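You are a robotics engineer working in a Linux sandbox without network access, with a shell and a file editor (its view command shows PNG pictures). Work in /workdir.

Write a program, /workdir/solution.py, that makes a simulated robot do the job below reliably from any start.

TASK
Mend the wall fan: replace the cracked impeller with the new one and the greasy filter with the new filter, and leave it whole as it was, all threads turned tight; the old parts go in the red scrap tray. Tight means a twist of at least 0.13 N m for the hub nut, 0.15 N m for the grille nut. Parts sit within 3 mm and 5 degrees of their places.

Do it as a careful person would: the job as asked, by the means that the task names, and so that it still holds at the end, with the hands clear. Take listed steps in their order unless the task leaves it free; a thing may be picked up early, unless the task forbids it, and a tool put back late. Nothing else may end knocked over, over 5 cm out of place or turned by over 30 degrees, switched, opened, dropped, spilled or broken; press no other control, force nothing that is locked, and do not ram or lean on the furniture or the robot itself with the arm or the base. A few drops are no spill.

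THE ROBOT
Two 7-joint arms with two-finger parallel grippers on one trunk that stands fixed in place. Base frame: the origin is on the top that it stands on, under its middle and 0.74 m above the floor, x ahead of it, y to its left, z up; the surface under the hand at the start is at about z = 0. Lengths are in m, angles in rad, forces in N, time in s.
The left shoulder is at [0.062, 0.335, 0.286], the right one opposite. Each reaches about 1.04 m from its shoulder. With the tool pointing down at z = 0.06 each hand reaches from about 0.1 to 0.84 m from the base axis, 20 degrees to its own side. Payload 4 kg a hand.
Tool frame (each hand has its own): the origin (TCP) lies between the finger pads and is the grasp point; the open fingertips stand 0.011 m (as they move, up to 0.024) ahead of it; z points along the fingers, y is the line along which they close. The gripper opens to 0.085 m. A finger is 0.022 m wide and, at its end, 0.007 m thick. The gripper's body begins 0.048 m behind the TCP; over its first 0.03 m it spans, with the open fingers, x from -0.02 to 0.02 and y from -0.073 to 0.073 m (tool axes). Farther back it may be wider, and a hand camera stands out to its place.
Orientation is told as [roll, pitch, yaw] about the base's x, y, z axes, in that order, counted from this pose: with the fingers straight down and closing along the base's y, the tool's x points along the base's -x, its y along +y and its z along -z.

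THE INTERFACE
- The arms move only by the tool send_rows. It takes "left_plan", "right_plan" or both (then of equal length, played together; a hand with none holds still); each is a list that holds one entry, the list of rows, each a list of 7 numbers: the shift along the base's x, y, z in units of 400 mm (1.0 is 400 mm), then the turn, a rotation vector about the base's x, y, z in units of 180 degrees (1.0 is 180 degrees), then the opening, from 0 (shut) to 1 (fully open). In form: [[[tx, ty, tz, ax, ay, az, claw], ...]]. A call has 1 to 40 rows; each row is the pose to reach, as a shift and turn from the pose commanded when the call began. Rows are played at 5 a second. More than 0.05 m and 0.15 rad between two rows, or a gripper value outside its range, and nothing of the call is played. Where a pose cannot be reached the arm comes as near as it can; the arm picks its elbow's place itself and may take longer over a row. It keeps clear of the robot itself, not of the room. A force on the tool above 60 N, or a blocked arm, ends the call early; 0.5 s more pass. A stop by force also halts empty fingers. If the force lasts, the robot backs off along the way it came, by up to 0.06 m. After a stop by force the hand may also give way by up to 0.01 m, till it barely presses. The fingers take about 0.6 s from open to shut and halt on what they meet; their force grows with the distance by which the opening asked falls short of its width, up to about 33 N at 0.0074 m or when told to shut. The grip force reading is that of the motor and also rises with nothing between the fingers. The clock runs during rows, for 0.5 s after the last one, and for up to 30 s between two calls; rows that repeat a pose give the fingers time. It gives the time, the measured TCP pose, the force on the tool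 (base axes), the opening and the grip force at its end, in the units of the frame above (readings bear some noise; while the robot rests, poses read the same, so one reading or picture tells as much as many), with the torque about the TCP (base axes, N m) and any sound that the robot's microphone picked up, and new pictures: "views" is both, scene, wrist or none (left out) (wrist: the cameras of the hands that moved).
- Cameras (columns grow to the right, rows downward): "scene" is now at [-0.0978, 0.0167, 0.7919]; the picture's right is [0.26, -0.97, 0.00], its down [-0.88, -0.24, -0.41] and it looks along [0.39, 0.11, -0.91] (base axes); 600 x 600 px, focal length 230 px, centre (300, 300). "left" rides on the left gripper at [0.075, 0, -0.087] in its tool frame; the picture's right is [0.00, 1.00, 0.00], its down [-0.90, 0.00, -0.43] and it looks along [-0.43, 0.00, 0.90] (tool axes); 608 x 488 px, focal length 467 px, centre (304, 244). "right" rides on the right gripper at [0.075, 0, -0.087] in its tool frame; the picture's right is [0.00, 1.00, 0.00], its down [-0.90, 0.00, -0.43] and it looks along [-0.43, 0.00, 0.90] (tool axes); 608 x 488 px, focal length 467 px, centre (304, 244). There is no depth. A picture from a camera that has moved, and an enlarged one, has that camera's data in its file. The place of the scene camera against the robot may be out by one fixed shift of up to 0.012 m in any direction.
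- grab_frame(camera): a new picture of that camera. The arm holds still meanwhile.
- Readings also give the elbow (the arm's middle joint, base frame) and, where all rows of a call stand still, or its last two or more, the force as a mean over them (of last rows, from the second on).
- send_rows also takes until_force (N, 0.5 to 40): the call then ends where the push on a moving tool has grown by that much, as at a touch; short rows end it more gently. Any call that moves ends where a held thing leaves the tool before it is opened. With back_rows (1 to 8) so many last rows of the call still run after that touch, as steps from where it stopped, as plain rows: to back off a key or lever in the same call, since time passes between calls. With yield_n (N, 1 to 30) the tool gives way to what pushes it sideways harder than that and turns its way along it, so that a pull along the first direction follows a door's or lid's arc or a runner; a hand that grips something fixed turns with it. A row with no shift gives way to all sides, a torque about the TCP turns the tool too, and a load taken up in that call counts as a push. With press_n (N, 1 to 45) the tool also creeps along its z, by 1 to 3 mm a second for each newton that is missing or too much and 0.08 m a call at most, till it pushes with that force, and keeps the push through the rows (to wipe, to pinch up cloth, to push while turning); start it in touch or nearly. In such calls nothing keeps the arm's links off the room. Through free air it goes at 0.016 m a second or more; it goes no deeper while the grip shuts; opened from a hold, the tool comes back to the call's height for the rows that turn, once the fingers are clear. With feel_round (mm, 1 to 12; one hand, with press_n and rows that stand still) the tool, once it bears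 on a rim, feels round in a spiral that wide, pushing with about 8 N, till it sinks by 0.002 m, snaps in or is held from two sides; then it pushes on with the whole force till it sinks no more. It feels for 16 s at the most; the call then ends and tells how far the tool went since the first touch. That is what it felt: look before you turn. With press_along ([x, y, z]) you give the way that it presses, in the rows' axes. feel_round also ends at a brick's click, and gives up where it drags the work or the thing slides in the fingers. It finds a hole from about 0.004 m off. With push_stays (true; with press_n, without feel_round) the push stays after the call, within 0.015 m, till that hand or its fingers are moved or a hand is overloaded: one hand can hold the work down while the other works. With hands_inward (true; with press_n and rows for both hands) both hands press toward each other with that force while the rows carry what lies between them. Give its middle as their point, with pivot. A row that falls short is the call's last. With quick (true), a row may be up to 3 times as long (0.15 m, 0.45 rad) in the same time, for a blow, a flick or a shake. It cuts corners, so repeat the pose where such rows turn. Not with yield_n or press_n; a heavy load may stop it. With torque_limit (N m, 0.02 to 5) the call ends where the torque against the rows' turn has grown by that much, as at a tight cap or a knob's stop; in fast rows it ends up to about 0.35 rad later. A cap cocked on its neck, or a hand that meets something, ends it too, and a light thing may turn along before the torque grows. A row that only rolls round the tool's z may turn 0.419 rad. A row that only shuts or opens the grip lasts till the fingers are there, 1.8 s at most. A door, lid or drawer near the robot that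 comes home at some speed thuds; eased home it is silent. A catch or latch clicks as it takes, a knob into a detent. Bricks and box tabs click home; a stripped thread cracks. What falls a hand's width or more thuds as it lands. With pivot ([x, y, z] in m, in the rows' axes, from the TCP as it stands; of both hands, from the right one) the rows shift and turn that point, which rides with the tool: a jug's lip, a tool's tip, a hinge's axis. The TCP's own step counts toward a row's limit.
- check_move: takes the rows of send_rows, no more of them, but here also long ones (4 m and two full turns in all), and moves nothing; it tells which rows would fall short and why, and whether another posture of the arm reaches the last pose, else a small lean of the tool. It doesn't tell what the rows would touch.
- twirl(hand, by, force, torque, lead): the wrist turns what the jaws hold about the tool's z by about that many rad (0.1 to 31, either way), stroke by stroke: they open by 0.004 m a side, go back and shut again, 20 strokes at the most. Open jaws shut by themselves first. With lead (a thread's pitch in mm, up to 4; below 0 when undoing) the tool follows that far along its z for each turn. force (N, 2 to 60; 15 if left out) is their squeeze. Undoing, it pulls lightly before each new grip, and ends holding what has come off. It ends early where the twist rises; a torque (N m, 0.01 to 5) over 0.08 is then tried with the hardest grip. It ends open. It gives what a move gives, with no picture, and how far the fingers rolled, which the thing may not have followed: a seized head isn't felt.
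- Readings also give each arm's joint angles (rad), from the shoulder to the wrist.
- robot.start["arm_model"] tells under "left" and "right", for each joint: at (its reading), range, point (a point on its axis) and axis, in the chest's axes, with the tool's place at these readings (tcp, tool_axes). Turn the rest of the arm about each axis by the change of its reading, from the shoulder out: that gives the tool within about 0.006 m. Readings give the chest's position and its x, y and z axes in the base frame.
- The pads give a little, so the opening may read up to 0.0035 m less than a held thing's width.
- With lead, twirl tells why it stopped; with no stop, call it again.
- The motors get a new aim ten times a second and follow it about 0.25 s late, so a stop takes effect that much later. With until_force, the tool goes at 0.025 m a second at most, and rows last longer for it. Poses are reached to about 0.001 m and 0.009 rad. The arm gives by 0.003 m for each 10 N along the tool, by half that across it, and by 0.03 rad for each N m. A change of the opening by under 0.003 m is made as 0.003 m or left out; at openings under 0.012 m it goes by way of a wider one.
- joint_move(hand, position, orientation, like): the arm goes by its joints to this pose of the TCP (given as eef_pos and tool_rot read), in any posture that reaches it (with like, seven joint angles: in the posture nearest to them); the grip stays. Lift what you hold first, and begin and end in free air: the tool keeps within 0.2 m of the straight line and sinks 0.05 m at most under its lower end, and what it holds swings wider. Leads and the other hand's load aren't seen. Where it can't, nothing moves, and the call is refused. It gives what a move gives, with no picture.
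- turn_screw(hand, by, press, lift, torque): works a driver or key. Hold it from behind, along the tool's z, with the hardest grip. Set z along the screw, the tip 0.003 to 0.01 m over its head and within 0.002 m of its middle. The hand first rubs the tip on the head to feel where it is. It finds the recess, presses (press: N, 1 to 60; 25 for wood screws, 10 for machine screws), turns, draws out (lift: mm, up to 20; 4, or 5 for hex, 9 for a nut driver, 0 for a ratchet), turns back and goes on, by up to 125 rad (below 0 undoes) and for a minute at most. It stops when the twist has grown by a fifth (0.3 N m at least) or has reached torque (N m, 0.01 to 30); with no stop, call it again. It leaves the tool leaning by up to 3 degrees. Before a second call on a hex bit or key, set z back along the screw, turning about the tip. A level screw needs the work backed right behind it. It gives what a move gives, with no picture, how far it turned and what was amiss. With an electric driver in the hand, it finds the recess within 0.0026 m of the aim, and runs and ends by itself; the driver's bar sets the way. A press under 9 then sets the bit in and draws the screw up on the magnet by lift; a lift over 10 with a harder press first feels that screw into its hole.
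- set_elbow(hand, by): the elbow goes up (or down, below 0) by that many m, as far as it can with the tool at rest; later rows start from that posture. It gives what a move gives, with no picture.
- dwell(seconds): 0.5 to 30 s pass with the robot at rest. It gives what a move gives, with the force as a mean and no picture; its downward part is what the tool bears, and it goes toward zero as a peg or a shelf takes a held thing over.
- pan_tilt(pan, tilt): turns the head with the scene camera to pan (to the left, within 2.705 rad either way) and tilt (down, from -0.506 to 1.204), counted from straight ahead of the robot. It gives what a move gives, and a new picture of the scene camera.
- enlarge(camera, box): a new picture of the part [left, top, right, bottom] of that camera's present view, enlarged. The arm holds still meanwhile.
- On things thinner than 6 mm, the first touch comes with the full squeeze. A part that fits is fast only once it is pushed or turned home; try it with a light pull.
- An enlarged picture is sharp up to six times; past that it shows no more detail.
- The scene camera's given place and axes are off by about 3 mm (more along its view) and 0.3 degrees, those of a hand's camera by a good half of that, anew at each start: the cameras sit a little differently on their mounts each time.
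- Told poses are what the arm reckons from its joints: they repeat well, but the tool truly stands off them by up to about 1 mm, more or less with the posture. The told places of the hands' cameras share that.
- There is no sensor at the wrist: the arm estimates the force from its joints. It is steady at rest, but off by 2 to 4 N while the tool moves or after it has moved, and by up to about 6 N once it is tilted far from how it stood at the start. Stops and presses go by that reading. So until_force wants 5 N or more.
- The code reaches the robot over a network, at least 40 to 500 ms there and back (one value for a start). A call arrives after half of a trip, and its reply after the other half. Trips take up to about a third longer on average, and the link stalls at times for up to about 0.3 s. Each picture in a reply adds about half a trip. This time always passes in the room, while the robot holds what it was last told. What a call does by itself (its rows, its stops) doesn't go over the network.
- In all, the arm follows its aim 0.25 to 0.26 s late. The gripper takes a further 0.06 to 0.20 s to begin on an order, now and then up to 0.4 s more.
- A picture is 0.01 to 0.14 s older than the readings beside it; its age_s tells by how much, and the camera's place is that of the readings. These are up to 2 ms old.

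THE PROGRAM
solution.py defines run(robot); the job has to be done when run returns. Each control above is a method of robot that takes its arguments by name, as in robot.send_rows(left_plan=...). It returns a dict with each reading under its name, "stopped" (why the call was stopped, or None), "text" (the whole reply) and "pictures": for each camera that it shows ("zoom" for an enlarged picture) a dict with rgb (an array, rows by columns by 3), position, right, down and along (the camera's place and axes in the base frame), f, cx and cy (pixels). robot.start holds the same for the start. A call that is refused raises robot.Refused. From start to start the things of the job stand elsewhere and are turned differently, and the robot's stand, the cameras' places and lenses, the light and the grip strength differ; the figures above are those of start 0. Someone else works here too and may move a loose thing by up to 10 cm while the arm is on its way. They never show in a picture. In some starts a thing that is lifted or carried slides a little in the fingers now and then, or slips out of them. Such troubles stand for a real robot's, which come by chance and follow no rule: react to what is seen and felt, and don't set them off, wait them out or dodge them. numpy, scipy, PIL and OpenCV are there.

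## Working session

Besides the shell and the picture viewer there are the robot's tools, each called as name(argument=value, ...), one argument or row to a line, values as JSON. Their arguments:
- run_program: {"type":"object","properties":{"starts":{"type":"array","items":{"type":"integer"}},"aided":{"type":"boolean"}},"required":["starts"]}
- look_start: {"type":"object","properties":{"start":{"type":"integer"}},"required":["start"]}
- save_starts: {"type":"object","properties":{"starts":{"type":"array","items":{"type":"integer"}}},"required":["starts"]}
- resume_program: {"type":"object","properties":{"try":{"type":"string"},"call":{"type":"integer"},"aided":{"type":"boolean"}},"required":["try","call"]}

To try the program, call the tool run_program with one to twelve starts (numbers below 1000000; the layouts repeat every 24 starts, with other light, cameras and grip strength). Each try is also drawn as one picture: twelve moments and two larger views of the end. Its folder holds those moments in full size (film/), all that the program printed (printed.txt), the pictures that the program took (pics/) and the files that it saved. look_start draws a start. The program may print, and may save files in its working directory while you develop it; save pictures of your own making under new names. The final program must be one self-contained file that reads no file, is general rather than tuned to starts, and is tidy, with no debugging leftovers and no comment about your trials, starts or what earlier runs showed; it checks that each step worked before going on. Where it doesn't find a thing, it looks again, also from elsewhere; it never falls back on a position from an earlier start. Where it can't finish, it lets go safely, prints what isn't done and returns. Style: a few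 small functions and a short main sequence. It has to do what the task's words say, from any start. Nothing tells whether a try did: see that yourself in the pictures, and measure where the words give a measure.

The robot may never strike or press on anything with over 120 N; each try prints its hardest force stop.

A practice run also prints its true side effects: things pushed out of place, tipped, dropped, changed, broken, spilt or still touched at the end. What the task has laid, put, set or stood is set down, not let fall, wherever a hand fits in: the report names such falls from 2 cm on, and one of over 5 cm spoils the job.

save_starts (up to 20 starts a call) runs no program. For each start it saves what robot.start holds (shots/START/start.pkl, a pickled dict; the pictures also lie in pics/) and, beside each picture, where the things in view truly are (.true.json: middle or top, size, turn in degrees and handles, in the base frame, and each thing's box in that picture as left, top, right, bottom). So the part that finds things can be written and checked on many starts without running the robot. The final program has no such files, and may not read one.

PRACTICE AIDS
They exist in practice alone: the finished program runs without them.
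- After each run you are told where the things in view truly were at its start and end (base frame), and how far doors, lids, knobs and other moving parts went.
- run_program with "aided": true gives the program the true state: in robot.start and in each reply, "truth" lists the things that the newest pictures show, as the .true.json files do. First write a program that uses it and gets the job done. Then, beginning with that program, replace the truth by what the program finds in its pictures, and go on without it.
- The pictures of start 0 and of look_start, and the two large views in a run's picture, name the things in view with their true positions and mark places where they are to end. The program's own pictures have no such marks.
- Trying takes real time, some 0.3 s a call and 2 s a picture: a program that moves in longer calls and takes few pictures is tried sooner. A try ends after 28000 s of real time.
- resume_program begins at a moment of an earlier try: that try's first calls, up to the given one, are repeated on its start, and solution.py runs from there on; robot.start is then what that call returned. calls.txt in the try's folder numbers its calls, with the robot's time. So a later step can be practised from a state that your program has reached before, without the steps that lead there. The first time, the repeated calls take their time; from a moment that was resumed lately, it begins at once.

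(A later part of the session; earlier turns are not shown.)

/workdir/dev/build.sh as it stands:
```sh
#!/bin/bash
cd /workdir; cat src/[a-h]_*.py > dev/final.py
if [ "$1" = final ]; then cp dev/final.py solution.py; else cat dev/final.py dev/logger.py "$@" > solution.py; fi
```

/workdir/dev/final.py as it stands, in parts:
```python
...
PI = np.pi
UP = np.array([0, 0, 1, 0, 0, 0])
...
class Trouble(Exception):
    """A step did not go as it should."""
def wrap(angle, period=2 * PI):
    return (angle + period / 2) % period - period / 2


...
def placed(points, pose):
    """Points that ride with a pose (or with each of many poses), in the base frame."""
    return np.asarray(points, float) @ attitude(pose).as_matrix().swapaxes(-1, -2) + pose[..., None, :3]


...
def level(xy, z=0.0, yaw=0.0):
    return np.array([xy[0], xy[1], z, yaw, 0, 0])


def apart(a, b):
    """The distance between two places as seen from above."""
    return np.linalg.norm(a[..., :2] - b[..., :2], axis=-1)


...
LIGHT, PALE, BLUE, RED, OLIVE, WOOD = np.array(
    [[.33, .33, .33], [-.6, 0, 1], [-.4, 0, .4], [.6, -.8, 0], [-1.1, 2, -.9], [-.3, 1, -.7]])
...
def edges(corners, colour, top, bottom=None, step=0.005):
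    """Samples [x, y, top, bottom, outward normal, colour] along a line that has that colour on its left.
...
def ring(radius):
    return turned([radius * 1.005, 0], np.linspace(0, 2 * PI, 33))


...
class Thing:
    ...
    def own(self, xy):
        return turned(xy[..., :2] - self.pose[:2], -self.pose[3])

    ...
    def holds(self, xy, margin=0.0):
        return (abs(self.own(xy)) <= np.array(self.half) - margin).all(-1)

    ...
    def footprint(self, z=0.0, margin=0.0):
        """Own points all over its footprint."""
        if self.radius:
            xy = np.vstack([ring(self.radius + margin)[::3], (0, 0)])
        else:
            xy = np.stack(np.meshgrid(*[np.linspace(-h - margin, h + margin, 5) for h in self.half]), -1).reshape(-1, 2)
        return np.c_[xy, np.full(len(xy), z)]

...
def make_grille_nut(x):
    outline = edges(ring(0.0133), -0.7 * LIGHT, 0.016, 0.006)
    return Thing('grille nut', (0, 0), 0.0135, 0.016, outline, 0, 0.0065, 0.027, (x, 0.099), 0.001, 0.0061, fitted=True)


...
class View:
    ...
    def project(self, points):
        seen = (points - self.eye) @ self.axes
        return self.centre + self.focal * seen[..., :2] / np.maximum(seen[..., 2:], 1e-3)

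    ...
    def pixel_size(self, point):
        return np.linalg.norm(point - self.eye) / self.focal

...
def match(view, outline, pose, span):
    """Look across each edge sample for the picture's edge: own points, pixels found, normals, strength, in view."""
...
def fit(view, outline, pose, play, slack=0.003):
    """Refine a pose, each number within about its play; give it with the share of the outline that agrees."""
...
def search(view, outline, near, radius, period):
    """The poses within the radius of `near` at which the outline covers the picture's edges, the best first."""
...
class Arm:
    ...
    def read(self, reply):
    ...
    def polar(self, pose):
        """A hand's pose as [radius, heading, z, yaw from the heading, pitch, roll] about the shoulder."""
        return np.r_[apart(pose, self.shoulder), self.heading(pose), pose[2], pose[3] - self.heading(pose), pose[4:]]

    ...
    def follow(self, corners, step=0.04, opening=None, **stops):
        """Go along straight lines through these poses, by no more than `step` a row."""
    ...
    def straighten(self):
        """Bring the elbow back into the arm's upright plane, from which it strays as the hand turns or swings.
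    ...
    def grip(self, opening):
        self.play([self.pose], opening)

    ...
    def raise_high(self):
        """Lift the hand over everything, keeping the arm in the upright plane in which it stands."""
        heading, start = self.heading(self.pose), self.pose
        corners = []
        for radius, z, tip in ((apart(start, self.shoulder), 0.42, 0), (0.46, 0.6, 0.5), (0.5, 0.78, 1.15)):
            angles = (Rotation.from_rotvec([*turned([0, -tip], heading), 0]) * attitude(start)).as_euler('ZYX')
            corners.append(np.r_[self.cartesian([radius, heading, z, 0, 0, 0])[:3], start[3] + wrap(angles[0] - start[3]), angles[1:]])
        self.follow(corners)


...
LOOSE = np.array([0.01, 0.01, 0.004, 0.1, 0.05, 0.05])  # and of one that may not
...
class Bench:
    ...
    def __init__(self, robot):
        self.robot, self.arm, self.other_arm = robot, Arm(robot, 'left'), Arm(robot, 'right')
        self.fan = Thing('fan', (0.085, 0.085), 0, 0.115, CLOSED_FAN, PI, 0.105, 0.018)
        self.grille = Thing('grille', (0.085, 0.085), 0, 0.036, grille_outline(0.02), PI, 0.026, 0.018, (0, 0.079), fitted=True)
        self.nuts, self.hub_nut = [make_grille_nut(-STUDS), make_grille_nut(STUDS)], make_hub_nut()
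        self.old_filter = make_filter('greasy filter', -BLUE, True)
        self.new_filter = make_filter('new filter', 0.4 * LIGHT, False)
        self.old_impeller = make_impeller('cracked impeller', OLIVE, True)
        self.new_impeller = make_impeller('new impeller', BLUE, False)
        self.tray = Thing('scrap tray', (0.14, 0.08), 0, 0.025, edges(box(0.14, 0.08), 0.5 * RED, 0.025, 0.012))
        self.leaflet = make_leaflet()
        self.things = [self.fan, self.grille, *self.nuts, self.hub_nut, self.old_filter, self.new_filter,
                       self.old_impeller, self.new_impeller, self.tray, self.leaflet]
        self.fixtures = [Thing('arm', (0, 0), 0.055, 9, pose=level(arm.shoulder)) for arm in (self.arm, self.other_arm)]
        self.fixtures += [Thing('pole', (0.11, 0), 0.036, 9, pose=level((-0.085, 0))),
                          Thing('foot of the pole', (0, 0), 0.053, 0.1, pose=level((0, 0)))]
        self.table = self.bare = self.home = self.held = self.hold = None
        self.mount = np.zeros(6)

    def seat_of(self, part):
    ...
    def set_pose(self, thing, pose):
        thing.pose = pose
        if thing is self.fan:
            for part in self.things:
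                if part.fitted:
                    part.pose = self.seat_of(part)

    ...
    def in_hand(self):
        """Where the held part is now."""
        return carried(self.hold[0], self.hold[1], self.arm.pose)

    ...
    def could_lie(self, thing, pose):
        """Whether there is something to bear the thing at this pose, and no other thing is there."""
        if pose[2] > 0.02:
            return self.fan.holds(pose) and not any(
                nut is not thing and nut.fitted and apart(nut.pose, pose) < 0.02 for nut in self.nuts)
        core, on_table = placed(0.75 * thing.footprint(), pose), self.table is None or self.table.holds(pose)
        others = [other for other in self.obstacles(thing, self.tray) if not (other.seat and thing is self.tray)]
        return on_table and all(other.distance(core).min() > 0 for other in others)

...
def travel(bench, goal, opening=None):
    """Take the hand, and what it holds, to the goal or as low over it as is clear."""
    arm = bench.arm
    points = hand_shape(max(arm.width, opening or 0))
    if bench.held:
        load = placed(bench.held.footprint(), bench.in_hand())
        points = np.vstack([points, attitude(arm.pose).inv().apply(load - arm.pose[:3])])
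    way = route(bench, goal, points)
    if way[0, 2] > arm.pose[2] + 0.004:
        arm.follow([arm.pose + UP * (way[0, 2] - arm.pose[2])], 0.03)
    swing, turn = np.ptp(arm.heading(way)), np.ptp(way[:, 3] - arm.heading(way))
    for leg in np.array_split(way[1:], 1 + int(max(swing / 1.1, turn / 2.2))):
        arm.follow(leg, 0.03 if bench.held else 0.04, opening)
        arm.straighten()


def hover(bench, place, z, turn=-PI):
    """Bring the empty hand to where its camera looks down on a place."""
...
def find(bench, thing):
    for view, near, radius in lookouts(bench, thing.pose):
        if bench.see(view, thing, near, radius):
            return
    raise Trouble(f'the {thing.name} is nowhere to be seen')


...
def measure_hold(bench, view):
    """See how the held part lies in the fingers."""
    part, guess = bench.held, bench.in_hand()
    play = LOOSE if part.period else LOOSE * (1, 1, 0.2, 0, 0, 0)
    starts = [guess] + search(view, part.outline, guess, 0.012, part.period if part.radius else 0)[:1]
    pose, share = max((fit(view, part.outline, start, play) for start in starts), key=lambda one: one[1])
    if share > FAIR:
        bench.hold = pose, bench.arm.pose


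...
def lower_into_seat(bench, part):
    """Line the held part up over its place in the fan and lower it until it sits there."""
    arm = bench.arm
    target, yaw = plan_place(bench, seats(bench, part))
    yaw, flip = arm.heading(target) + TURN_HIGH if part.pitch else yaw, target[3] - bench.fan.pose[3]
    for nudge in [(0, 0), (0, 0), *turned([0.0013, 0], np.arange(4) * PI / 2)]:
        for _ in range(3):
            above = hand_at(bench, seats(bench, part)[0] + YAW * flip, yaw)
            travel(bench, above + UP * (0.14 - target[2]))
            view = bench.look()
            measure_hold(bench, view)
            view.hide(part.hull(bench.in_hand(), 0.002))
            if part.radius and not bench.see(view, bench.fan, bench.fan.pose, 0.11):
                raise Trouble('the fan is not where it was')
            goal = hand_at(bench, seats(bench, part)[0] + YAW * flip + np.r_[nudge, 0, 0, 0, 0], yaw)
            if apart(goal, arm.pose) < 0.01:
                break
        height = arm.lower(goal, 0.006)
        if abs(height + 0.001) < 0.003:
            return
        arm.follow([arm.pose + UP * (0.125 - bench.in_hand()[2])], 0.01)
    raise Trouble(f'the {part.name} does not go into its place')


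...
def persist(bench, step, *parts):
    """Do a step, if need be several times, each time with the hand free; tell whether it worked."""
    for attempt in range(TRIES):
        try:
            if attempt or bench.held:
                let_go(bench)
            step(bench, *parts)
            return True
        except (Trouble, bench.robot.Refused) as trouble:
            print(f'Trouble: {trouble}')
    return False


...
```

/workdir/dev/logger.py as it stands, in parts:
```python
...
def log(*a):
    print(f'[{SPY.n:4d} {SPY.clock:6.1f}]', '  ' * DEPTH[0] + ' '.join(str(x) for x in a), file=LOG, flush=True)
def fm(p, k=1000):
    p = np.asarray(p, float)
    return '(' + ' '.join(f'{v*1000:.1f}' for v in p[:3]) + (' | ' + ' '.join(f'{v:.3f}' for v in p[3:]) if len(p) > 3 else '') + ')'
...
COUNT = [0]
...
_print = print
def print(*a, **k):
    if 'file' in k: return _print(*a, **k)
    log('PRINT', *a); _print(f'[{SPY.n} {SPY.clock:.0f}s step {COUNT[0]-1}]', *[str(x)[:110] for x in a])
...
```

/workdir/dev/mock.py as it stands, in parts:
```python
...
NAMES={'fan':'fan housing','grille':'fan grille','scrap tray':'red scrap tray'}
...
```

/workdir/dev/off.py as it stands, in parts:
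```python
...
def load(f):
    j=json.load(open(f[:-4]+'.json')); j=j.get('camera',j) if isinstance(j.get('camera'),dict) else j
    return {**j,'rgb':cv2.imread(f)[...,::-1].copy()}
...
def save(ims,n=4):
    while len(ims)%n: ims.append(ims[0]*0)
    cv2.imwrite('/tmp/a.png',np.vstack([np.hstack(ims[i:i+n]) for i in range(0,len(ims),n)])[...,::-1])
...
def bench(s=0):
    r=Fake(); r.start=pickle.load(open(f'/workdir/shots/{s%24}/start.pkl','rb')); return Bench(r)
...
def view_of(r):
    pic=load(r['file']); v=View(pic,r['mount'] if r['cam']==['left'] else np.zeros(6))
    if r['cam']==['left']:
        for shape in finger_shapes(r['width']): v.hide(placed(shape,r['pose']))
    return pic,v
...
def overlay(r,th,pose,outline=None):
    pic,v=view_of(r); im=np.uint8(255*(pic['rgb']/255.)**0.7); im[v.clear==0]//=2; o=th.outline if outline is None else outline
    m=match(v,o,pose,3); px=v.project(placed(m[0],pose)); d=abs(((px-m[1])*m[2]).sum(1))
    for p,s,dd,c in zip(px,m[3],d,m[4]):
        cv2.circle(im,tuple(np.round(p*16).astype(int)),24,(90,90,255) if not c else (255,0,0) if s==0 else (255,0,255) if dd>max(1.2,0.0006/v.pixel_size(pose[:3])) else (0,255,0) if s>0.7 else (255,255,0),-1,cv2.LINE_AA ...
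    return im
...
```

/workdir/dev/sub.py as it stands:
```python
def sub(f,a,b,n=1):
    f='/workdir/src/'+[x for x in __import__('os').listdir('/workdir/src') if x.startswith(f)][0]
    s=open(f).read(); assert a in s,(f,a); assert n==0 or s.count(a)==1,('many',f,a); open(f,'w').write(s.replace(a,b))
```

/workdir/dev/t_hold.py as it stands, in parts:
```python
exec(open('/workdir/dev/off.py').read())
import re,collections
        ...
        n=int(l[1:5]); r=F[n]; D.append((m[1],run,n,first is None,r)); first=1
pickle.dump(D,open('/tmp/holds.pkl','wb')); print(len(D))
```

```bash
cd /workdir; cat > /tmp/t.py <<'E'
exec(open('/workdir/dev/off.py').read())
import collections
D=pickle.load(open('/tmp/holds.pkl','rb')); b=bench(); TH={t.name:t for t in b.things}
D=[d for d in D if d[0]=='grille nut']; th=TH['grille nut']; o=np.vstack([th.outline,edges(ring(0.0034)[::2],-0.7*LIGHT,0.016)])
M={True:[],False:[]}; ims=[]
for i,(name,run,n,new,r) in enumerate(D):
    pic,v=view_of(r); g=r['held'][1]
    p,q=fit(v,o,g,np.array([.01,.01,.0003,0,0,0])); m=match(v,o,p,3)
    e=((v.project(placed(m[0],p))-m[1])*m[2]).sum(1)*v.pixel_size(p[:3])*1000; e[m[3]==0]=np.nan; e[~m[4]]=np.nan
    a=wrap(np.arctan2(o[:,5],o[:,4])+p[3]-r['pose'][3]-PI); k=len(th.outline)
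    M[new].append([np.nanmedian(np.r_[e[:k][abs(a[:k])<0.8],np.nan]),np.nanmedian(np.r_[e[:k][abs(a[:k])>2.3],np.nan]),np.nanmedian(np.r_[e[k:][abs(a[k:])>2.3],np.nan]),np.nanmedian(np.r_[e[k:][abs(a[k:])<0.8],np.nan]),np.nanmedian(np.r_[e[k:][abs(abs(a[k:])-1.57)<0.6],np.nan]),m[3][k:].mean()])
    if i%26==3: im=overlay(r,th,p,o); ims.append(cv2.resize(im[260:420,224:384],None,fx=2,fy=2))
for k in M: print(k,np.nanmedian(M[k],0).round(2),np.nanstd(M[k],0).round(2))
save(ims,4)
E
python3 /tmp/t.py 2>&1 | grep -v -i warn | tail -3
```

```text
  M[new].append([np.nanmedian(np.r_[e[:k][abs(a[:k])<0.8],np.nan]),np.nanmedian(np.r_[e[:k][abs(a[:k])>2.3],np.nan]),np.nanmedian(np.r_[e[k:][abs(a[k:])>2.3],np.nan]),np.nanmedian(np.r_[e[k:][abs(a[k:])<0.8],np.nan]),np.nanmedian(np.r_[e[k:][abs(abs(a[k:])-1.57)<0.6],np.nan]),m[3][k:].mean()])
True [ 0.1   0.26 -0.56  0.04 -0.32  1.  ] [0.11 0.15 0.32 0.06 0.16 0.14]
False [ 0.07  0.17 -0.64  0.03 -0.42  1.  ] [0.13 0.13 0.36 0.06 0.11 0.13]
```

View /tmp/a.png

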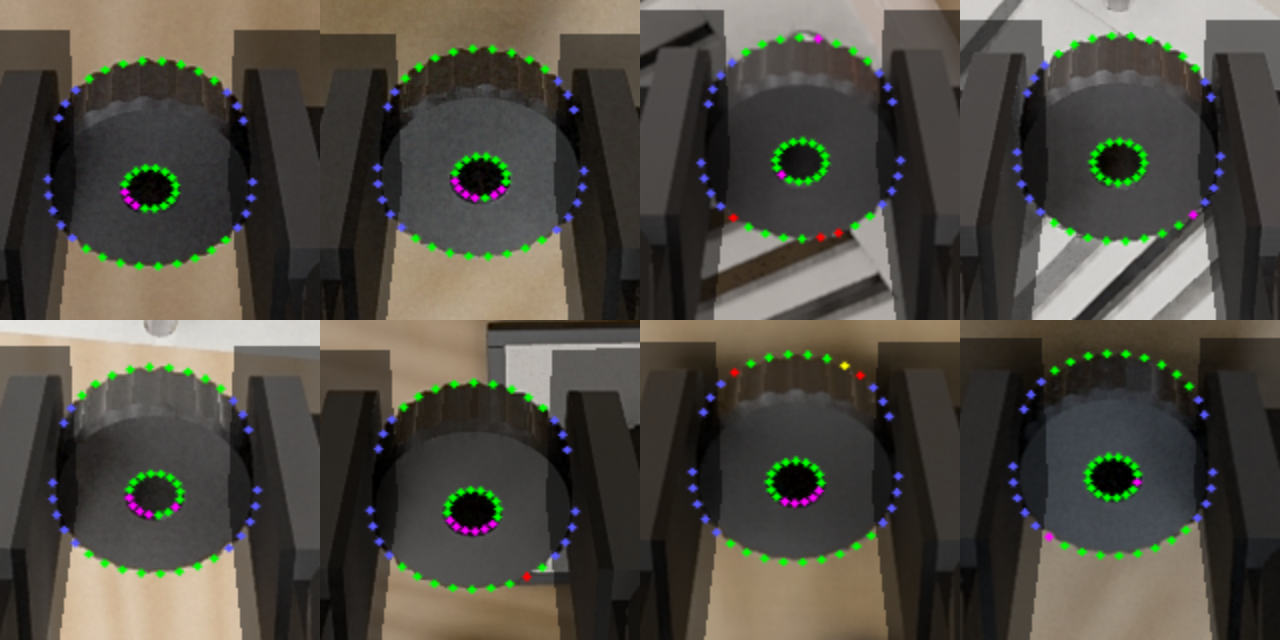

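```bash
cd /workdir; cat > /tmp/p.py <<'E'
import sys; sys.path.insert(0,'dev')
from sub import sub
sub('b',"""    outline = edges(ring(0.0133), -0.7 * LIGHT, 0.016, 0.006)
""","""    outline = np.vstack([edges(ring(0.0132), -0.7 * LIGHT, 0.016, 0.006), edges(ring(0.0037)[::2], -0.7 * LIGHT, 0.016)])
""")
sub('d',"((apart(start, self.shoulder), 0.42, 0),","((min(apart(start, self.shoulder), 0.5), 0.42, 0),")
sub('e',"""        core, on_table = placed(0.75 * thing.footprint(), pose), self.table is None or self.table.holds(pose)
""","""        if thing is self.fan and thing.pose is not None and apart(pose, thing.pose) < 0.03:
            return True
        core, on_table = placed(0.75 * thing.footprint(), pose), self.table is None or self.table.holds(pose)
""")
sub('g',"""    play = LOOSE if part.period else LOOSE * (1, 1, 0.2, 0, 0, 0)
    starts = [guess] + search(view, part.outline, guess, 0.012, part.period if part.radius else 0)[:1]
    pose, share = max((fit(view, part.outline, start, play) for start in starts), key=lambda one: one[1])
""","""    play = LOOSE * (1, 1, 1, *[part.period > 0] * 3)
    starts = [guess] + search(view, part.outline, guess, 0.012, part.period if part.radius else 0)[:1]
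    pose, share = max((fit(view, part.outline, start, play) for start in starts), key=lambda one: one[1])
    if part.pitch and abs(pose[2] - guess[2]) < 0.0017:
        pose, share = fit(view, part.outline, pose + UP * (guess - pose), play * (1 - 0.9 * UP))
""")
sub('g',"""    if bench.held:
        bench.set_pose(part, level(bench.in_hand(), 0, bench.in_hand()[3]))
        bench.held = None
    arm.grip(max(arm.opening, arm.width + 0.012))
    arm.follow([arm.pose + UP * max(0.17 - arm.pose[2], 0.02)])
    arm.straighten()
""","""    lost = bench.held
    if lost:
        bench.set_pose(lost, level(bench.in_hand(), 0, bench.in_hand()[3]))
        bench.held = None
    arm.grip(max(arm.opening, arm.width + 0.012))
    arm.follow([arm.pose + UP * max(0.17 - arm.pose[2], 0.02)])
    arm.straighten()
    if lost:
        hover(bench, lost.pose, 0.2, arm.polar(arm.pose)[3])
        find(bench, lost)
""")
sub('h',"""        if abs(height + 0.001) < 0.003:
""","""        if -0.004 < height < (0.001 if part in bench.nuts else 0.002):
""")
sub('h',"""    for attempt in range(TRIES):
        try:
            if attempt or bench.held:
                let_go(bench)
            step(bench, *parts)
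            return True
        except (Trouble, bench.robot.Refused) as trouble:
            print(f'Trouble: {trouble}')
""","""    for _ in range(TRIES):
        try:
            if bench.troubled:
                let_go(bench)
            bench.troubled = False
            step(bench, *parts)
            return True
        except (Trouble, bench.robot.Refused) as trouble:
            print(f'Trouble: {trouble}')
            bench.troubled = True
""")
sub('e',"""        self.mount = np.zeros(6)
""","""        self.mount, self.troubled = np.zeros(6), False
""")
E
python3 /tmp/p.py; cat > dev/slip.py <<'E'
# forced slips: one per step from SLIP_FROM on, at a random distance from the lift-off
TRIES = 2
SLIP = dict(origin=None, dist=None, done=set(), rng=None)
_lift0, _play0 = lift, Arm.play
def lift(bench):
    s = SLIP
    if s['rng'] is None:
        s['rng'] = np.random.default_rng(); s['first'] = s['rng'].choice(SLIP_FROM)
    k = COUNT[0] - 1; s['origin'] = None
    if k >= s['first'] and k not in s['done'] and bench.held.name != 'fan' and (ONLY is None or bench.held.name in ONLY):
        s['done'].add(k); s['origin'] = bench.arm.pose[:3].copy(); s['part'] = bench.held
        s['dist'] = s['rng'].uniform(0.07, 0.14) if s['rng'].random() < 0.65 else s['rng'].uniform(0.14, 0.26)
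    return _lift0(bench)
def play(self, poses, openings=None, **stops):
    s, b = SLIP, BENCH
    if s['origin'] is not None and b.held is s['part']:
        far = np.linalg.norm(np.array(poses)[:, :3] - s['origin'], axis=1) > s['dist']
        if far.any():
            k = int(far.argmax()); s['origin'] = None; part = b.held
            poses = np.array(poses)[:k + 2]; op = np.zeros(len(poses)); op[max(k - 1, 0):] = part.width + 0.02
            _play0(self, poses, op, **stops); _play0(self, [self.pose], 0)
            s['at'] = b.in_hand(); s['report'] = part
            raise Trouble('forced slip')
    return _play0(self, poses, openings, **stops)
Arm.play = play
_let_go0 = let_go
def let_go(bench):
    part = SLIP.pop('report', None); res = 'NOT FOUND'
    try:
        r = _let_go0(bench); res = 'found'; return r
    finally:
        if part:
            t = [t for t in SPY.truth or [] if t['name'] == NAMES.get(part.name, part.name) and 'centre' in t]
            t = t and min(t, key=lambda t: apart(np.array(t['centre']), SLIP['at']))
            log('SLIP', part.name, 'from', fm(np.r_[bench.fan.own(SLIP['at']), SLIP['at'][2]]), 'to', t and (fm(np.r_[bench.fan.own(np.array(t['centre'])), t['centre'][2]]), t['tilt']), res, fm(part.pose))
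def print(*a, **k):
    if 'file' in k: return _print(*a, **k)
    log('PRINT', *a)
    if 'forced' not in a[0]: _print(f'[{SPY.n} step {COUNT[0]-1}]', str(a[0])[:60])
SLIP_FROM, ONLY = [3, 5, 7, 9, 11], None
E
dev/build.sh final; python3 dev/mock.py 3 2>&1 | tail -3; dev/build.sh dev/slip.py
```

```text
start 3 The fan is mended.
   calls 294 t 631 cpu 8 moved [ 0.14  0.16  0.   -1.68  0.    0.  ]
```

run_program(
  starts=[0,1,2,3,5,8,10,12,14,16,18,23],
  aided=true,
)

```text
start 0: the program ran to its end; ended at 662 s after 190 calls; force stops 0; side effects: none; picture: runs/037_start0/film.png
truly, at the start (base frame, m): fan housing middle [0.141, 0.17, 0.055], turned -90.0 degrees; new impeller middle [0.252, -0.064, 0.012], turned -11.0 degrees; new filter middle [0.376, -0.226, 0.011], turned 70.0 degrees; fan grille middle [0.141, 0.17, 0.097], turned -90.0 degrees; grille nut middle [0.141, 0.244, 0.107], turned -90.0 degrees; grille nut middle [0.14, 0.096, 0.107], turned -90.0 degrees; greasy filter middle [0.141, 0.17, 0.083], turned -90.0 degrees; red scrap tray top [0.26, 0.44, 0.004], turned -90.0 degrees; red scrap tray middle [0.26, 0.44, 0.013], turned -90.0 degrees; leaflet middle [0.545, 0.185, 0.133], turned -89.0 degrees
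truly, at the end (base frame, m): fan housing middle [0.259, 0.109, 0.055], turned -90.0 degrees; new impeller middle [0.252, -0.064, 0.012], turned -11.0 degrees; new filter middle [0.376, -0.226, 0.011], turned 70.0 degrees; fan grille middle [0.27, 0.181, 0.11], turned -77.0 degrees; grille nut middle [0.242, -0.225, 0.008], turned -86.0 degrees; grille nut middle [0.383, -0.065, 0.008], turned -45.0 degrees; greasy filter middle [0.259, 0.109, 0.083], turned -90.0 degrees; red scrap tray top [0.26, 0.44, 0.004], turned -90.0 degrees
[187 step 5] Trouble: the grille is nowhere to be seen
[190 step 6] Not done: take off the grille; scrap the greasy filter; take

start 1: the program ran to its end; ended at 855 s after 259 calls; force stops 0; side effects: none; picture: runs/037_start1/film.png
truly, at the start (base frame, m): fan housing middle [0.109, 0.158, 0.055], turned -93.0 degrees; new impeller middle [0.278, -0.009, 0.012], turned 96.0 degrees; new filter middle [0.218, -0.251, 0.011], turned -133.0 degrees; fan grille middle [0.109, 0.158, 0.097], turned -93.0 degrees; grille nut middle [0.113, 0.232, 0.107], turned -93.0 degrees; grille nut middle [0.106, 0.084, 0.107], turned -93.0 degrees; greasy filter middle [0.109, 0.158, 0.083], turned -93.0 degrees; red scrap tray top [0.26, 0.44, 0.004], turned -90.0 degrees; leaflet middle [0.503, 0.169, 0.133], turned -92.0 degrees; red scrap tray middle [0.26, 0.44, 0.013], turned -90.0 degrees
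truly, at the end (base frame, m): fan housing middle [0.285, 0.168, 0.055], turned -93.0 degrees; new impeller middle [0.278, -0.009, 0.012], turned 96.0 degrees; new filter middle [0.218, -0.251, 0.011], turned -133.0 degrees; fan grille middle [0.48, 0.536, 0.018], turned 0.0 degrees; hub nut middle [0.282, 0.095, 0.108], turned -16.0 degrees; grille nut middle [0.3, -0.145, 0.008], turned -111.0 degrees; grille nut middle [0.18, -0.085, 0.008], turned -42.0 degrees; cracked impeller middle [0.285, 0.167, 0.04], turned -93.0 degrees; greasy filter middle [0.261, 0.505, 0.015], turned 0.0 degrees; red scrap tray top [0.26, 0.44, 0.004], turned -90.0 degrees
[249 step 7] Trouble: the fingers did not get round the hub nut
[259 step 8] Not done: take off the hub nut; scrap the cracked impeller;

start 2: the program ran to its end; ended at 1001 s after 327 calls; force stops 0; side effects: none; picture: runs/037_start2/film.png
truly, at the start (base frame, m): fan housing middle [0.287, 0.478, 0.055], turned -126.0 degrees; new impeller middle [0.374, 0.281, 0.012], turned -76.0 degrees; new filter middle [0.248, 0.046, 0.011], turned -160.0 degrees; fan grille middle [0.287, 0.478, 0.097], turned -126.0 degrees; grille nut middle [0.331, 0.538, 0.107], turned -126.0 degrees; grille nut middle [0.244, 0.418, 0.107], turned -126.0 degrees; greasy filter middle [0.287, 0.478, 0.083], turned -126.0 degrees; red scrap tray top [0.566, 0.481, 0.004], turned -135.0 degrees; leaflet middle [0.6, 0.217, 0.133], turned -135.0 degrees; red scrap tray middle [0.566, 0.481, 0.013], turned -135.0 degrees
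truly, at the end (base frame, m): fan housing middle [0.283, 0.487, 0.055], turned -81.0 degrees; new impeller middle [0.284, 0.486, 0.04], turned -15.0 degrees; new filter middle [0.248, 0.046, 0.011], turned -160.0 degrees; fan grille middle [0.46, 0.676, 0.018], turned -135.0 degrees; hub nut middle [0.34, -0.015, 0.013], turned -163.0 degrees; grille nut middle [0.361, -0.065, 0.008], turned -158.0 degrees; grille nut middle [0.281, 0.196, 0.008], turned -91.0 degrees; cracked impeller middle [0.611, 0.524, 0.016], turned -96.0 degrees; greasy filter middle [0.521, 0.435, 0.015], turned -135.0 degrees; red scrap tray top [0.566, 0.481, 0.004], turned -135.0 degrees
[321 step 10] Trouble: the hub nut is nowhere to be seen
[327 step 11] Not done: tighten the hub nut; fit the new filter; fit the g

start 3: the program ran to its end; ended at 338 s after 116 calls; force stops 0; side effects: none; picture: runs/037_start3/film.png
truly, at the start (base frame, m): fan housing middle [0.141, 0.156, 0.055], turned -96.0 degrees; new impeller middle [0.337, 0.191, 0.012], turned 75.0 degrees; new filter middle [0.254, -0.167, 0.011], turned -129.0 degrees; fan grille middle [0.141, 0.156, 0.097], turned -96.0 degrees; grille nut middle [0.148, 0.23, 0.107], turned -96.0 degrees; grille nut middle [0.133, 0.083, 0.107], turned -96.0 degrees; greasy filter middle [0.141, 0.156, 0.083], turned -96.0 degrees; red scrap tray top [0.26, 0.44, 0.004], turned -90.0 degrees; leaflet middle [0.541, 0.167, 0.133], turned -88.0 degrees; red scrap tray middle [0.26, 0.44, 0.013], turned -90.0 degrees
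truly, at the end (base frame, m): fan housing middle [0.195, 0.051, 0.055], turned -81.0 degrees; new impeller middle [0.337, 0.191, 0.012], turned 75.0 degrees; new filter middle [0.254, -0.167, 0.011], turned -129.0 degrees; fan grille middle [0.195, 0.051, 0.097], turned -81.0 degrees; grille nut middle [0.183, 0.124, 0.107], turned -81.0 degrees; grille nut middle [0.075, -0.157, 0.008], turned -38.0 degrees; greasy filter middle [0.195, 0.051, 0.083], turned -81.0 degrees; red scrap tray top [0.26, 0.44, 0.004], turned -90.0 degrees
[97 step 3] Trouble: something is in the way of the grille nut
[116 step 4] Not done: take off the first grille nut; take off the second

start 5: the program ran to its end; ended at 578 s after 165 calls; force stops 0; side effects: none; picture: runs/037_start5/film.png
truly, at the start (base frame, m): fan housing middle [0.289, 0.338, 0.055], turned -163.0 degrees; new impeller middle [0.099, 0.145, 0.012], turned -150.0 degrees; new filter middle [0.198, -0.076, 0.011], turned -2.0 degrees; fan grille middle [0.289, 0.338, 0.097], turned -163.0 degrees; grille nut middle [0.36, 0.359, 0.107], turned -163.0 degrees; grille nut middle [0.218, 0.316, 0.107], turned -163.0 degrees; greasy filter middle [0.289, 0.338, 0.083], turned -163.0 degrees; red scrap tray top [0.566, 0.481, 0.004], turned -135.0 degrees; leaflet middle [0.534, 0.092, 0.133], turned -134.0 degrees; red scrap tray middle [0.566, 0.481, 0.013], turned -135.0 degrees
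truly, at the end (base frame, m): fan housing middle [0.33, 0.32, 0.055], turned -118.0 degrees; new impeller middle [0.099, 0.145, 0.012], turned -150.0 degrees; new filter middle [0.198, -0.076, 0.011], turned -2.0 degrees; fan grille middle [0.329, 0.32, 0.097], turned -118.0 degrees; grille nut middle [0.291, 0.328, 0.107], turned 171.0 degrees; grille nut middle [0.238, 0.113, 0.008], turned -128.0 degrees; greasy filter middle [0.33, 0.32, 0.083], turned -118.0 degrees; red scrap tray top [0.566, 0.481, 0.004], turned -135.0 degrees
[154 step 4] Trouble: the grille nut is nowhere to be seen
[165 step 5] Not done: take off the second grille nut; take off the grill

start 8: the program ran to its end; ended at 907 s after 286 calls; force stops 0; side effects: none; picture: runs/037_start8/film.png
truly, at the start (base frame, m): fan housing middle [0.272, 0.275, 0.055], turned -65.0 degrees; new impeller middle [0.129, 0.068, 0.012], turned -99.0 degrees; new filter middle [0.114, -0.093, 0.011], turned 178.0 degrees; fan grille middle [0.272, 0.275, 0.097], turned -65.0 degrees; grille nut middle [0.24, 0.342, 0.107], turned -65.0 degrees; grille nut middle [0.304, 0.208, 0.107], turned -65.0 degrees; greasy filter middle [0.272, 0.275, 0.083], turned -65.0 degrees; red scrap tray top [0.26, 0.54, 0.004], turned -90.0 degrees; leaflet middle [0.512, 0.252, 0.133], turned -87.0 degrees; red scrap tray middle [0.26, 0.54, 0.013], turned -90.0 degrees
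truly, at the end (base frame, m): fan housing middle [0.3, 0.231, 0.055], turned -95.0 degrees; new impeller middle [0.129, 0.068, 0.012], turned -99.0 degrees; new filter middle [0.114, -0.093, 0.011], turned 178.0 degrees; fan grille middle [0.3, 0.015, 0.018], turned 180.0 degrees; hub nut middle [0.333, 0.116, 0.013], turned 131.0 degrees; grille nut middle [0.44, -0.105, 0.008], turned -114.0 degrees; grille nut middle [0.36, -0.144, 0.008], turned -77.0 degrees; cracked impeller middle [0.3, 0.23, 0.04], turned -95.0 degrees; greasy filter middle [0.261, 0.604, 0.015], turned 0.0 degrees; red scrap tray top [0.26, 0.54, 0.004], turned -90.0 degrees
[181 step 6] Trouble: stopped in row 9 (left hand): the held thing left t
[283 step 7] Trouble: the hub nut is nowhere to be seen
[286 step 8] Not done: take off the hub nut; scrap the cracked impeller;

start 10: the program ran to its end; ended at 591 s after 175 calls; force stops 0; side effects: none; picture: runs/037_start10/film.png
truly, at the start (base frame, m): fan housing middle [0.292, 0.315, 0.055], turned -114.0 degrees; new impeller middle [0.148, 0.183, 0.012], turned 158.0 degrees; new filter middle [0.174, -0.132, 0.011], turned 174.0 degrees; fan grille middle [0.292, 0.315, 0.097], turned -114.0 degrees; grille nut middle [0.322, 0.382, 0.107], turned -114.0 degrees; grille nut middle [0.263, 0.247, 0.107], turned -114.0 degrees; greasy filter middle [0.292, 0.315, 0.083], turned -114.0 degrees; red scrap tray top [0.566, 0.481, 0.004], turned -135.0 degrees; leaflet middle [0.563, 0.189, 0.133], turned -135.0 degrees; red scrap tray middle [0.566, 0.481, 0.013], turned -135.0 degrees
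truly, at the end (base frame, m): fan housing middle [0.328, 0.306, 0.055], turned -113.0 degrees; new impeller middle [0.148, 0.183, 0.012], turned 158.0 degrees; new filter middle [0.174, -0.132, 0.011], turned 174.0 degrees; fan grille middle [0.359, 0.523, 0.031], turned -153.0 degrees; grille nut middle [0.258, -0.006, 0.008], turned -140.0 degrees; grille nut middle [0.219, 0.074, 0.008], turned -129.0 degrees; greasy filter middle [0.328, 0.306, 0.083], turned -113.0 degrees; red scrap tray top [0.566, 0.481, 0.004], turned -135.0 degrees
[171 step 5] Trouble: the grille is nowhere to be seen
[173 step 6] Trouble: there is no clear way for the hand
[175 step 6] Trouble: there is no clear way for the hand
[175 step 6] Not done: take off the grille; scrap the greasy filter; take

start 12: the program ran to its end; ended at 905 s after 285 calls; force stops 0; side effects: none; picture: runs/037_start12/film.png
truly, at the start (base frame, m): fan housing middle [0.275, 0.365, 0.055], turned -119.0 degrees; new impeller middle [0.131, 0.198, 0.012], turned 79.0 degrees; new filter middle [0.167, 0.014, 0.011], turned -135.0 degrees; fan grille middle [0.275, 0.365, 0.097], turned -119.0 degrees; grille nut middle [0.311, 0.429, 0.107], turned -119.0 degrees; grille nut middle [0.239, 0.3, 0.107], turned -119.0 degrees; greasy filter middle [0.275, 0.365, 0.083], turned -119.0 degrees; red scrap tray top [0.566, 0.481, 0.004], turned -135.0 degrees; leaflet middle [0.598, 0.123, 0.133], turned -135.0 degrees; red scrap tray middle [0.566, 0.481, 0.013], turned -135.0 degrees
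truly, at the end (base frame, m): fan housing middle [0.334, 0.32, 0.055], turned -119.0 degrees; new impeller middle [0.155, 0.372, 0.012], turned -1.0 degrees; new filter middle [0.167, 0.014, 0.011], turned -135.0 degrees; fan grille middle [0.324, -0.127, 0.018], turned 135.0 degrees; hub nut middle [0.465, 0.595, 0.009], turned -23.0 degrees; grille nut middle [0.405, 0.535, 0.008], turned -40.0 degrees; grille nut middle [0.264, 0.113, 0.008], turned -108.0 degrees; cracked impeller middle [0.612, 0.525, 0.016], turned -78.0 degrees; greasy filter middle [0.522, 0.435, 0.015], turned -135.0 degrees; red scrap tray top [0.566, 0.481, 0.004], turned -135.0 degrees
[281 step 9] Trouble: the new impeller is nowhere to be seen
[283 step 10] Trouble: there is no clear way for the hand
[285 step 10] Trouble: there is no clear way for the hand
[285 step 10] Not done: fit the new impeller; tighten the hub nut; fit the

start 14: the program ran to its end; ended at 1768 s after 605 calls; force stops 0; side effects: none; picture: runs/037_start14/film.png
truly, at the start (base frame, m): fan housing middle [0.248, 0.414, 0.055], turned -117.0 degrees; new impeller middle [0.126, 0.162, 0.012], turned -26.0 degrees; new filter middle [0.155, -0.034, 0.011], turned 129.0 degrees; fan grille middle [0.248, 0.414, 0.097], turned -117.0 degrees; grille nut middle [0.281, 0.48, 0.107], turned -117.0 degrees; grille nut middle [0.214, 0.348, 0.107], turned -117.0 degrees; greasy filter middle [0.248, 0.414, 0.083], turned -117.0 degrees; red scrap tray top [0.566, 0.481, 0.004], turned -135.0 degrees; leaflet middle [0.549, 0.167, 0.133], turned -131.0 degrees; red scrap tray middle [0.566, 0.481, 0.013], turned -135.0 degrees
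truly, at the end (base frame, m): fan housing middle [0.248, 0.413, 0.055], turned -117.0 degrees; new filter middle [0.248, 0.412, 0.083], turned -117.0 degrees; fan grille middle [0.248, 0.413, 0.097], turned -117.0 degrees; grille nut middle [0.281, 0.479, 0.107], turned 96.0 degrees; grille nut middle [0.214, 0.347, 0.107], turned 71.0 degrees; cracked impeller middle [0.612, 0.524, 0.016], turned -93.0 degrees; greasy filter middle [0.521, 0.433, 0.015], turned -135.0 degrees; red scrap tray top [0.567, 0.48, 0.004], turned -135.0 degrees
[605 step 16] The fan is mended.

start 16: the program ran to its end; ended at 574 s after 160 calls; force stops 0; side effects: none; picture: runs/037_start16/film.png
truly, at the start (base frame, m): fan housing middle [0.17, 0.152, 0.055], turned -120.0 degrees; new impeller middle [0.297, -0.072, 0.012], turned 4.0 degrees; new filter middle [0.23, -0.244, 0.011], turned 167.0 degrees; fan grille middle [0.17, 0.152, 0.097], turned -120.0 degrees; grille nut middle [0.207, 0.216, 0.107], turned -120.0 degrees; grille nut middle [0.132, 0.088, 0.107], turned -120.0 degrees; greasy filter middle [0.17, 0.152, 0.083], turned -120.0 degrees; red scrap tray top [0.26, 0.44, 0.004], turned -90.0 degrees; leaflet middle [0.484, 0.243, 0.133], turned -86.0 degrees; red scrap tray middle [0.26, 0.44, 0.013], turned -90.0 degrees
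truly, at the end (base frame, m): fan housing middle [0.226, 0.127, 0.055], turned -120.0 degrees; new impeller middle [0.297, -0.072, 0.012], turned 4.0 degrees; new filter middle [0.23, -0.244, 0.011], turned 167.0 degrees; fan grille middle [0.226, 0.127, 0.097], turned -120.0 degrees; grille nut middle [0.254, 0.077, 0.107], turned 156.0 degrees; grille nut middle [0.16, -0.085, 0.008], turned -110.0 degrees; greasy filter middle [0.226, 0.127, 0.083], turned -120.0 degrees; red scrap tray top [0.26, 0.44, 0.004], turned -90.0 degrees
[156 step 4] Trouble: the grille nut is nowhere to be seen
[160 step 5] Not done: take off the second grille nut; take off the grill

start 18: the program ran to its end; ended at 900 s after 235 calls; force stops 0; side effects: none; picture: runs/037_start18/film.png
truly, at the start (base frame, m): fan housing middle [0.282, 0.369, 0.055], turned -151.0 degrees; new impeller middle [0.341, 0.146, 0.012], turned -137.0 degrees; new filter middle [0.131, -0.061, 0.011], turned 32.0 degrees; fan grille middle [0.282, 0.369, 0.097], turned -151.0 degrees; grille nut middle [0.347, 0.405, 0.107], turned -151.0 degrees; grille nut middle [0.218, 0.333, 0.107], turned -151.0 degrees; greasy filter middle [0.282, 0.369, 0.083], turned -151.0 degrees; red scrap tray top [0.566, 0.481, 0.004], turned -135.0 degrees; leaflet middle [0.574, 0.099, 0.133], turned -130.0 degrees; red scrap tray middle [0.566, 0.481, 0.013], turned -135.0 degrees
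truly, at the end (base frame, m): fan housing middle [0.326, 0.321, 0.055], turned -106.0 degrees; new impeller middle [0.341, 0.146, 0.012], turned -137.0 degrees; new filter middle [0.131, -0.061, 0.011], turned 32.0 degrees; fan grille middle [0.398, 0.577, 0.018], turned -135.0 degrees; hub nut middle [0.366, 0.342, 0.041], turned 2.0 degrees; grille nut middle [0.237, 0.035, 0.008], turned -156.0 degrees; grille nut middle [0.217, 0.115, 0.008], turned -100.0 degrees; cracked impeller middle [0.325, 0.32, 0.04], turned -107.0 degrees; greasy filter middle [0.522, 0.434, 0.015], turned -135.0 degrees; red scrap tray top [0.566, 0.481, 0.004], turned -135.0 degrees
[231 step 7] Trouble: the hub nut is nowhere to be seen
[233 step 8] Trouble: there is no clear way for the hand
[235 step 8] Trouble: there is no clear way for the hand
[235 step 8] Not done: take off the hub nut; scrap the cracked impeller;

start 23: the program ran to its end; ended at 430 s after 138 calls; force stops 0; side effects: none; picture: runs/037_start23/film.png
truly, at the start (base frame, m): fan housing middle [0.238, 0.263, 0.055], turned -104.0 degrees; new impeller middle [0.185, 0.039, 0.012], turned 85.0 degrees; new filter middle [0.12, -0.122, 0.011], turned 178.0 degrees; fan grille middle [0.238, 0.263, 0.097], turned -104.0 degrees; grille nut middle [0.257, 0.334, 0.107], turned -104.0 degrees; grille nut middle [0.22, 0.191, 0.107], turned -104.0 degrees; greasy filter middle [0.238, 0.263, 0.083], turned -104.0 degrees; red scrap tray top [0.26, 0.54, 0.004], turned -90.0 degrees; leaflet middle [0.536, 0.178, 0.133], turned -84.0 degrees; red scrap tray middle [0.26, 0.54, 0.013], turned -90.0 degrees
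truly, at the end (base frame, m): fan housing middle [0.285, 0.2, 0.055], turned -105.0 degrees; new impeller middle [0.185, 0.039, 0.012], turned 85.0 degrees; new filter middle [0.12, -0.122, 0.011], turned 178.0 degrees; fan grille middle [0.285, 0.2, 0.097], turned -105.0 degrees; grille nut middle [0.304, 0.271, 0.107], turned -105.0 degrees; grille nut middle [0.301, 0.185, 0.111], turned -51.0 degrees; greasy filter middle [0.285, 0.2, 0.083], turned -105.0 degrees; red scrap tray top [0.26, 0.54, 0.004], turned -90.0 degrees
[134 step 3] Trouble: the grille nut is nowhere to be seen
[138 step 4] Not done: take off the first grille nut; take off the second
```

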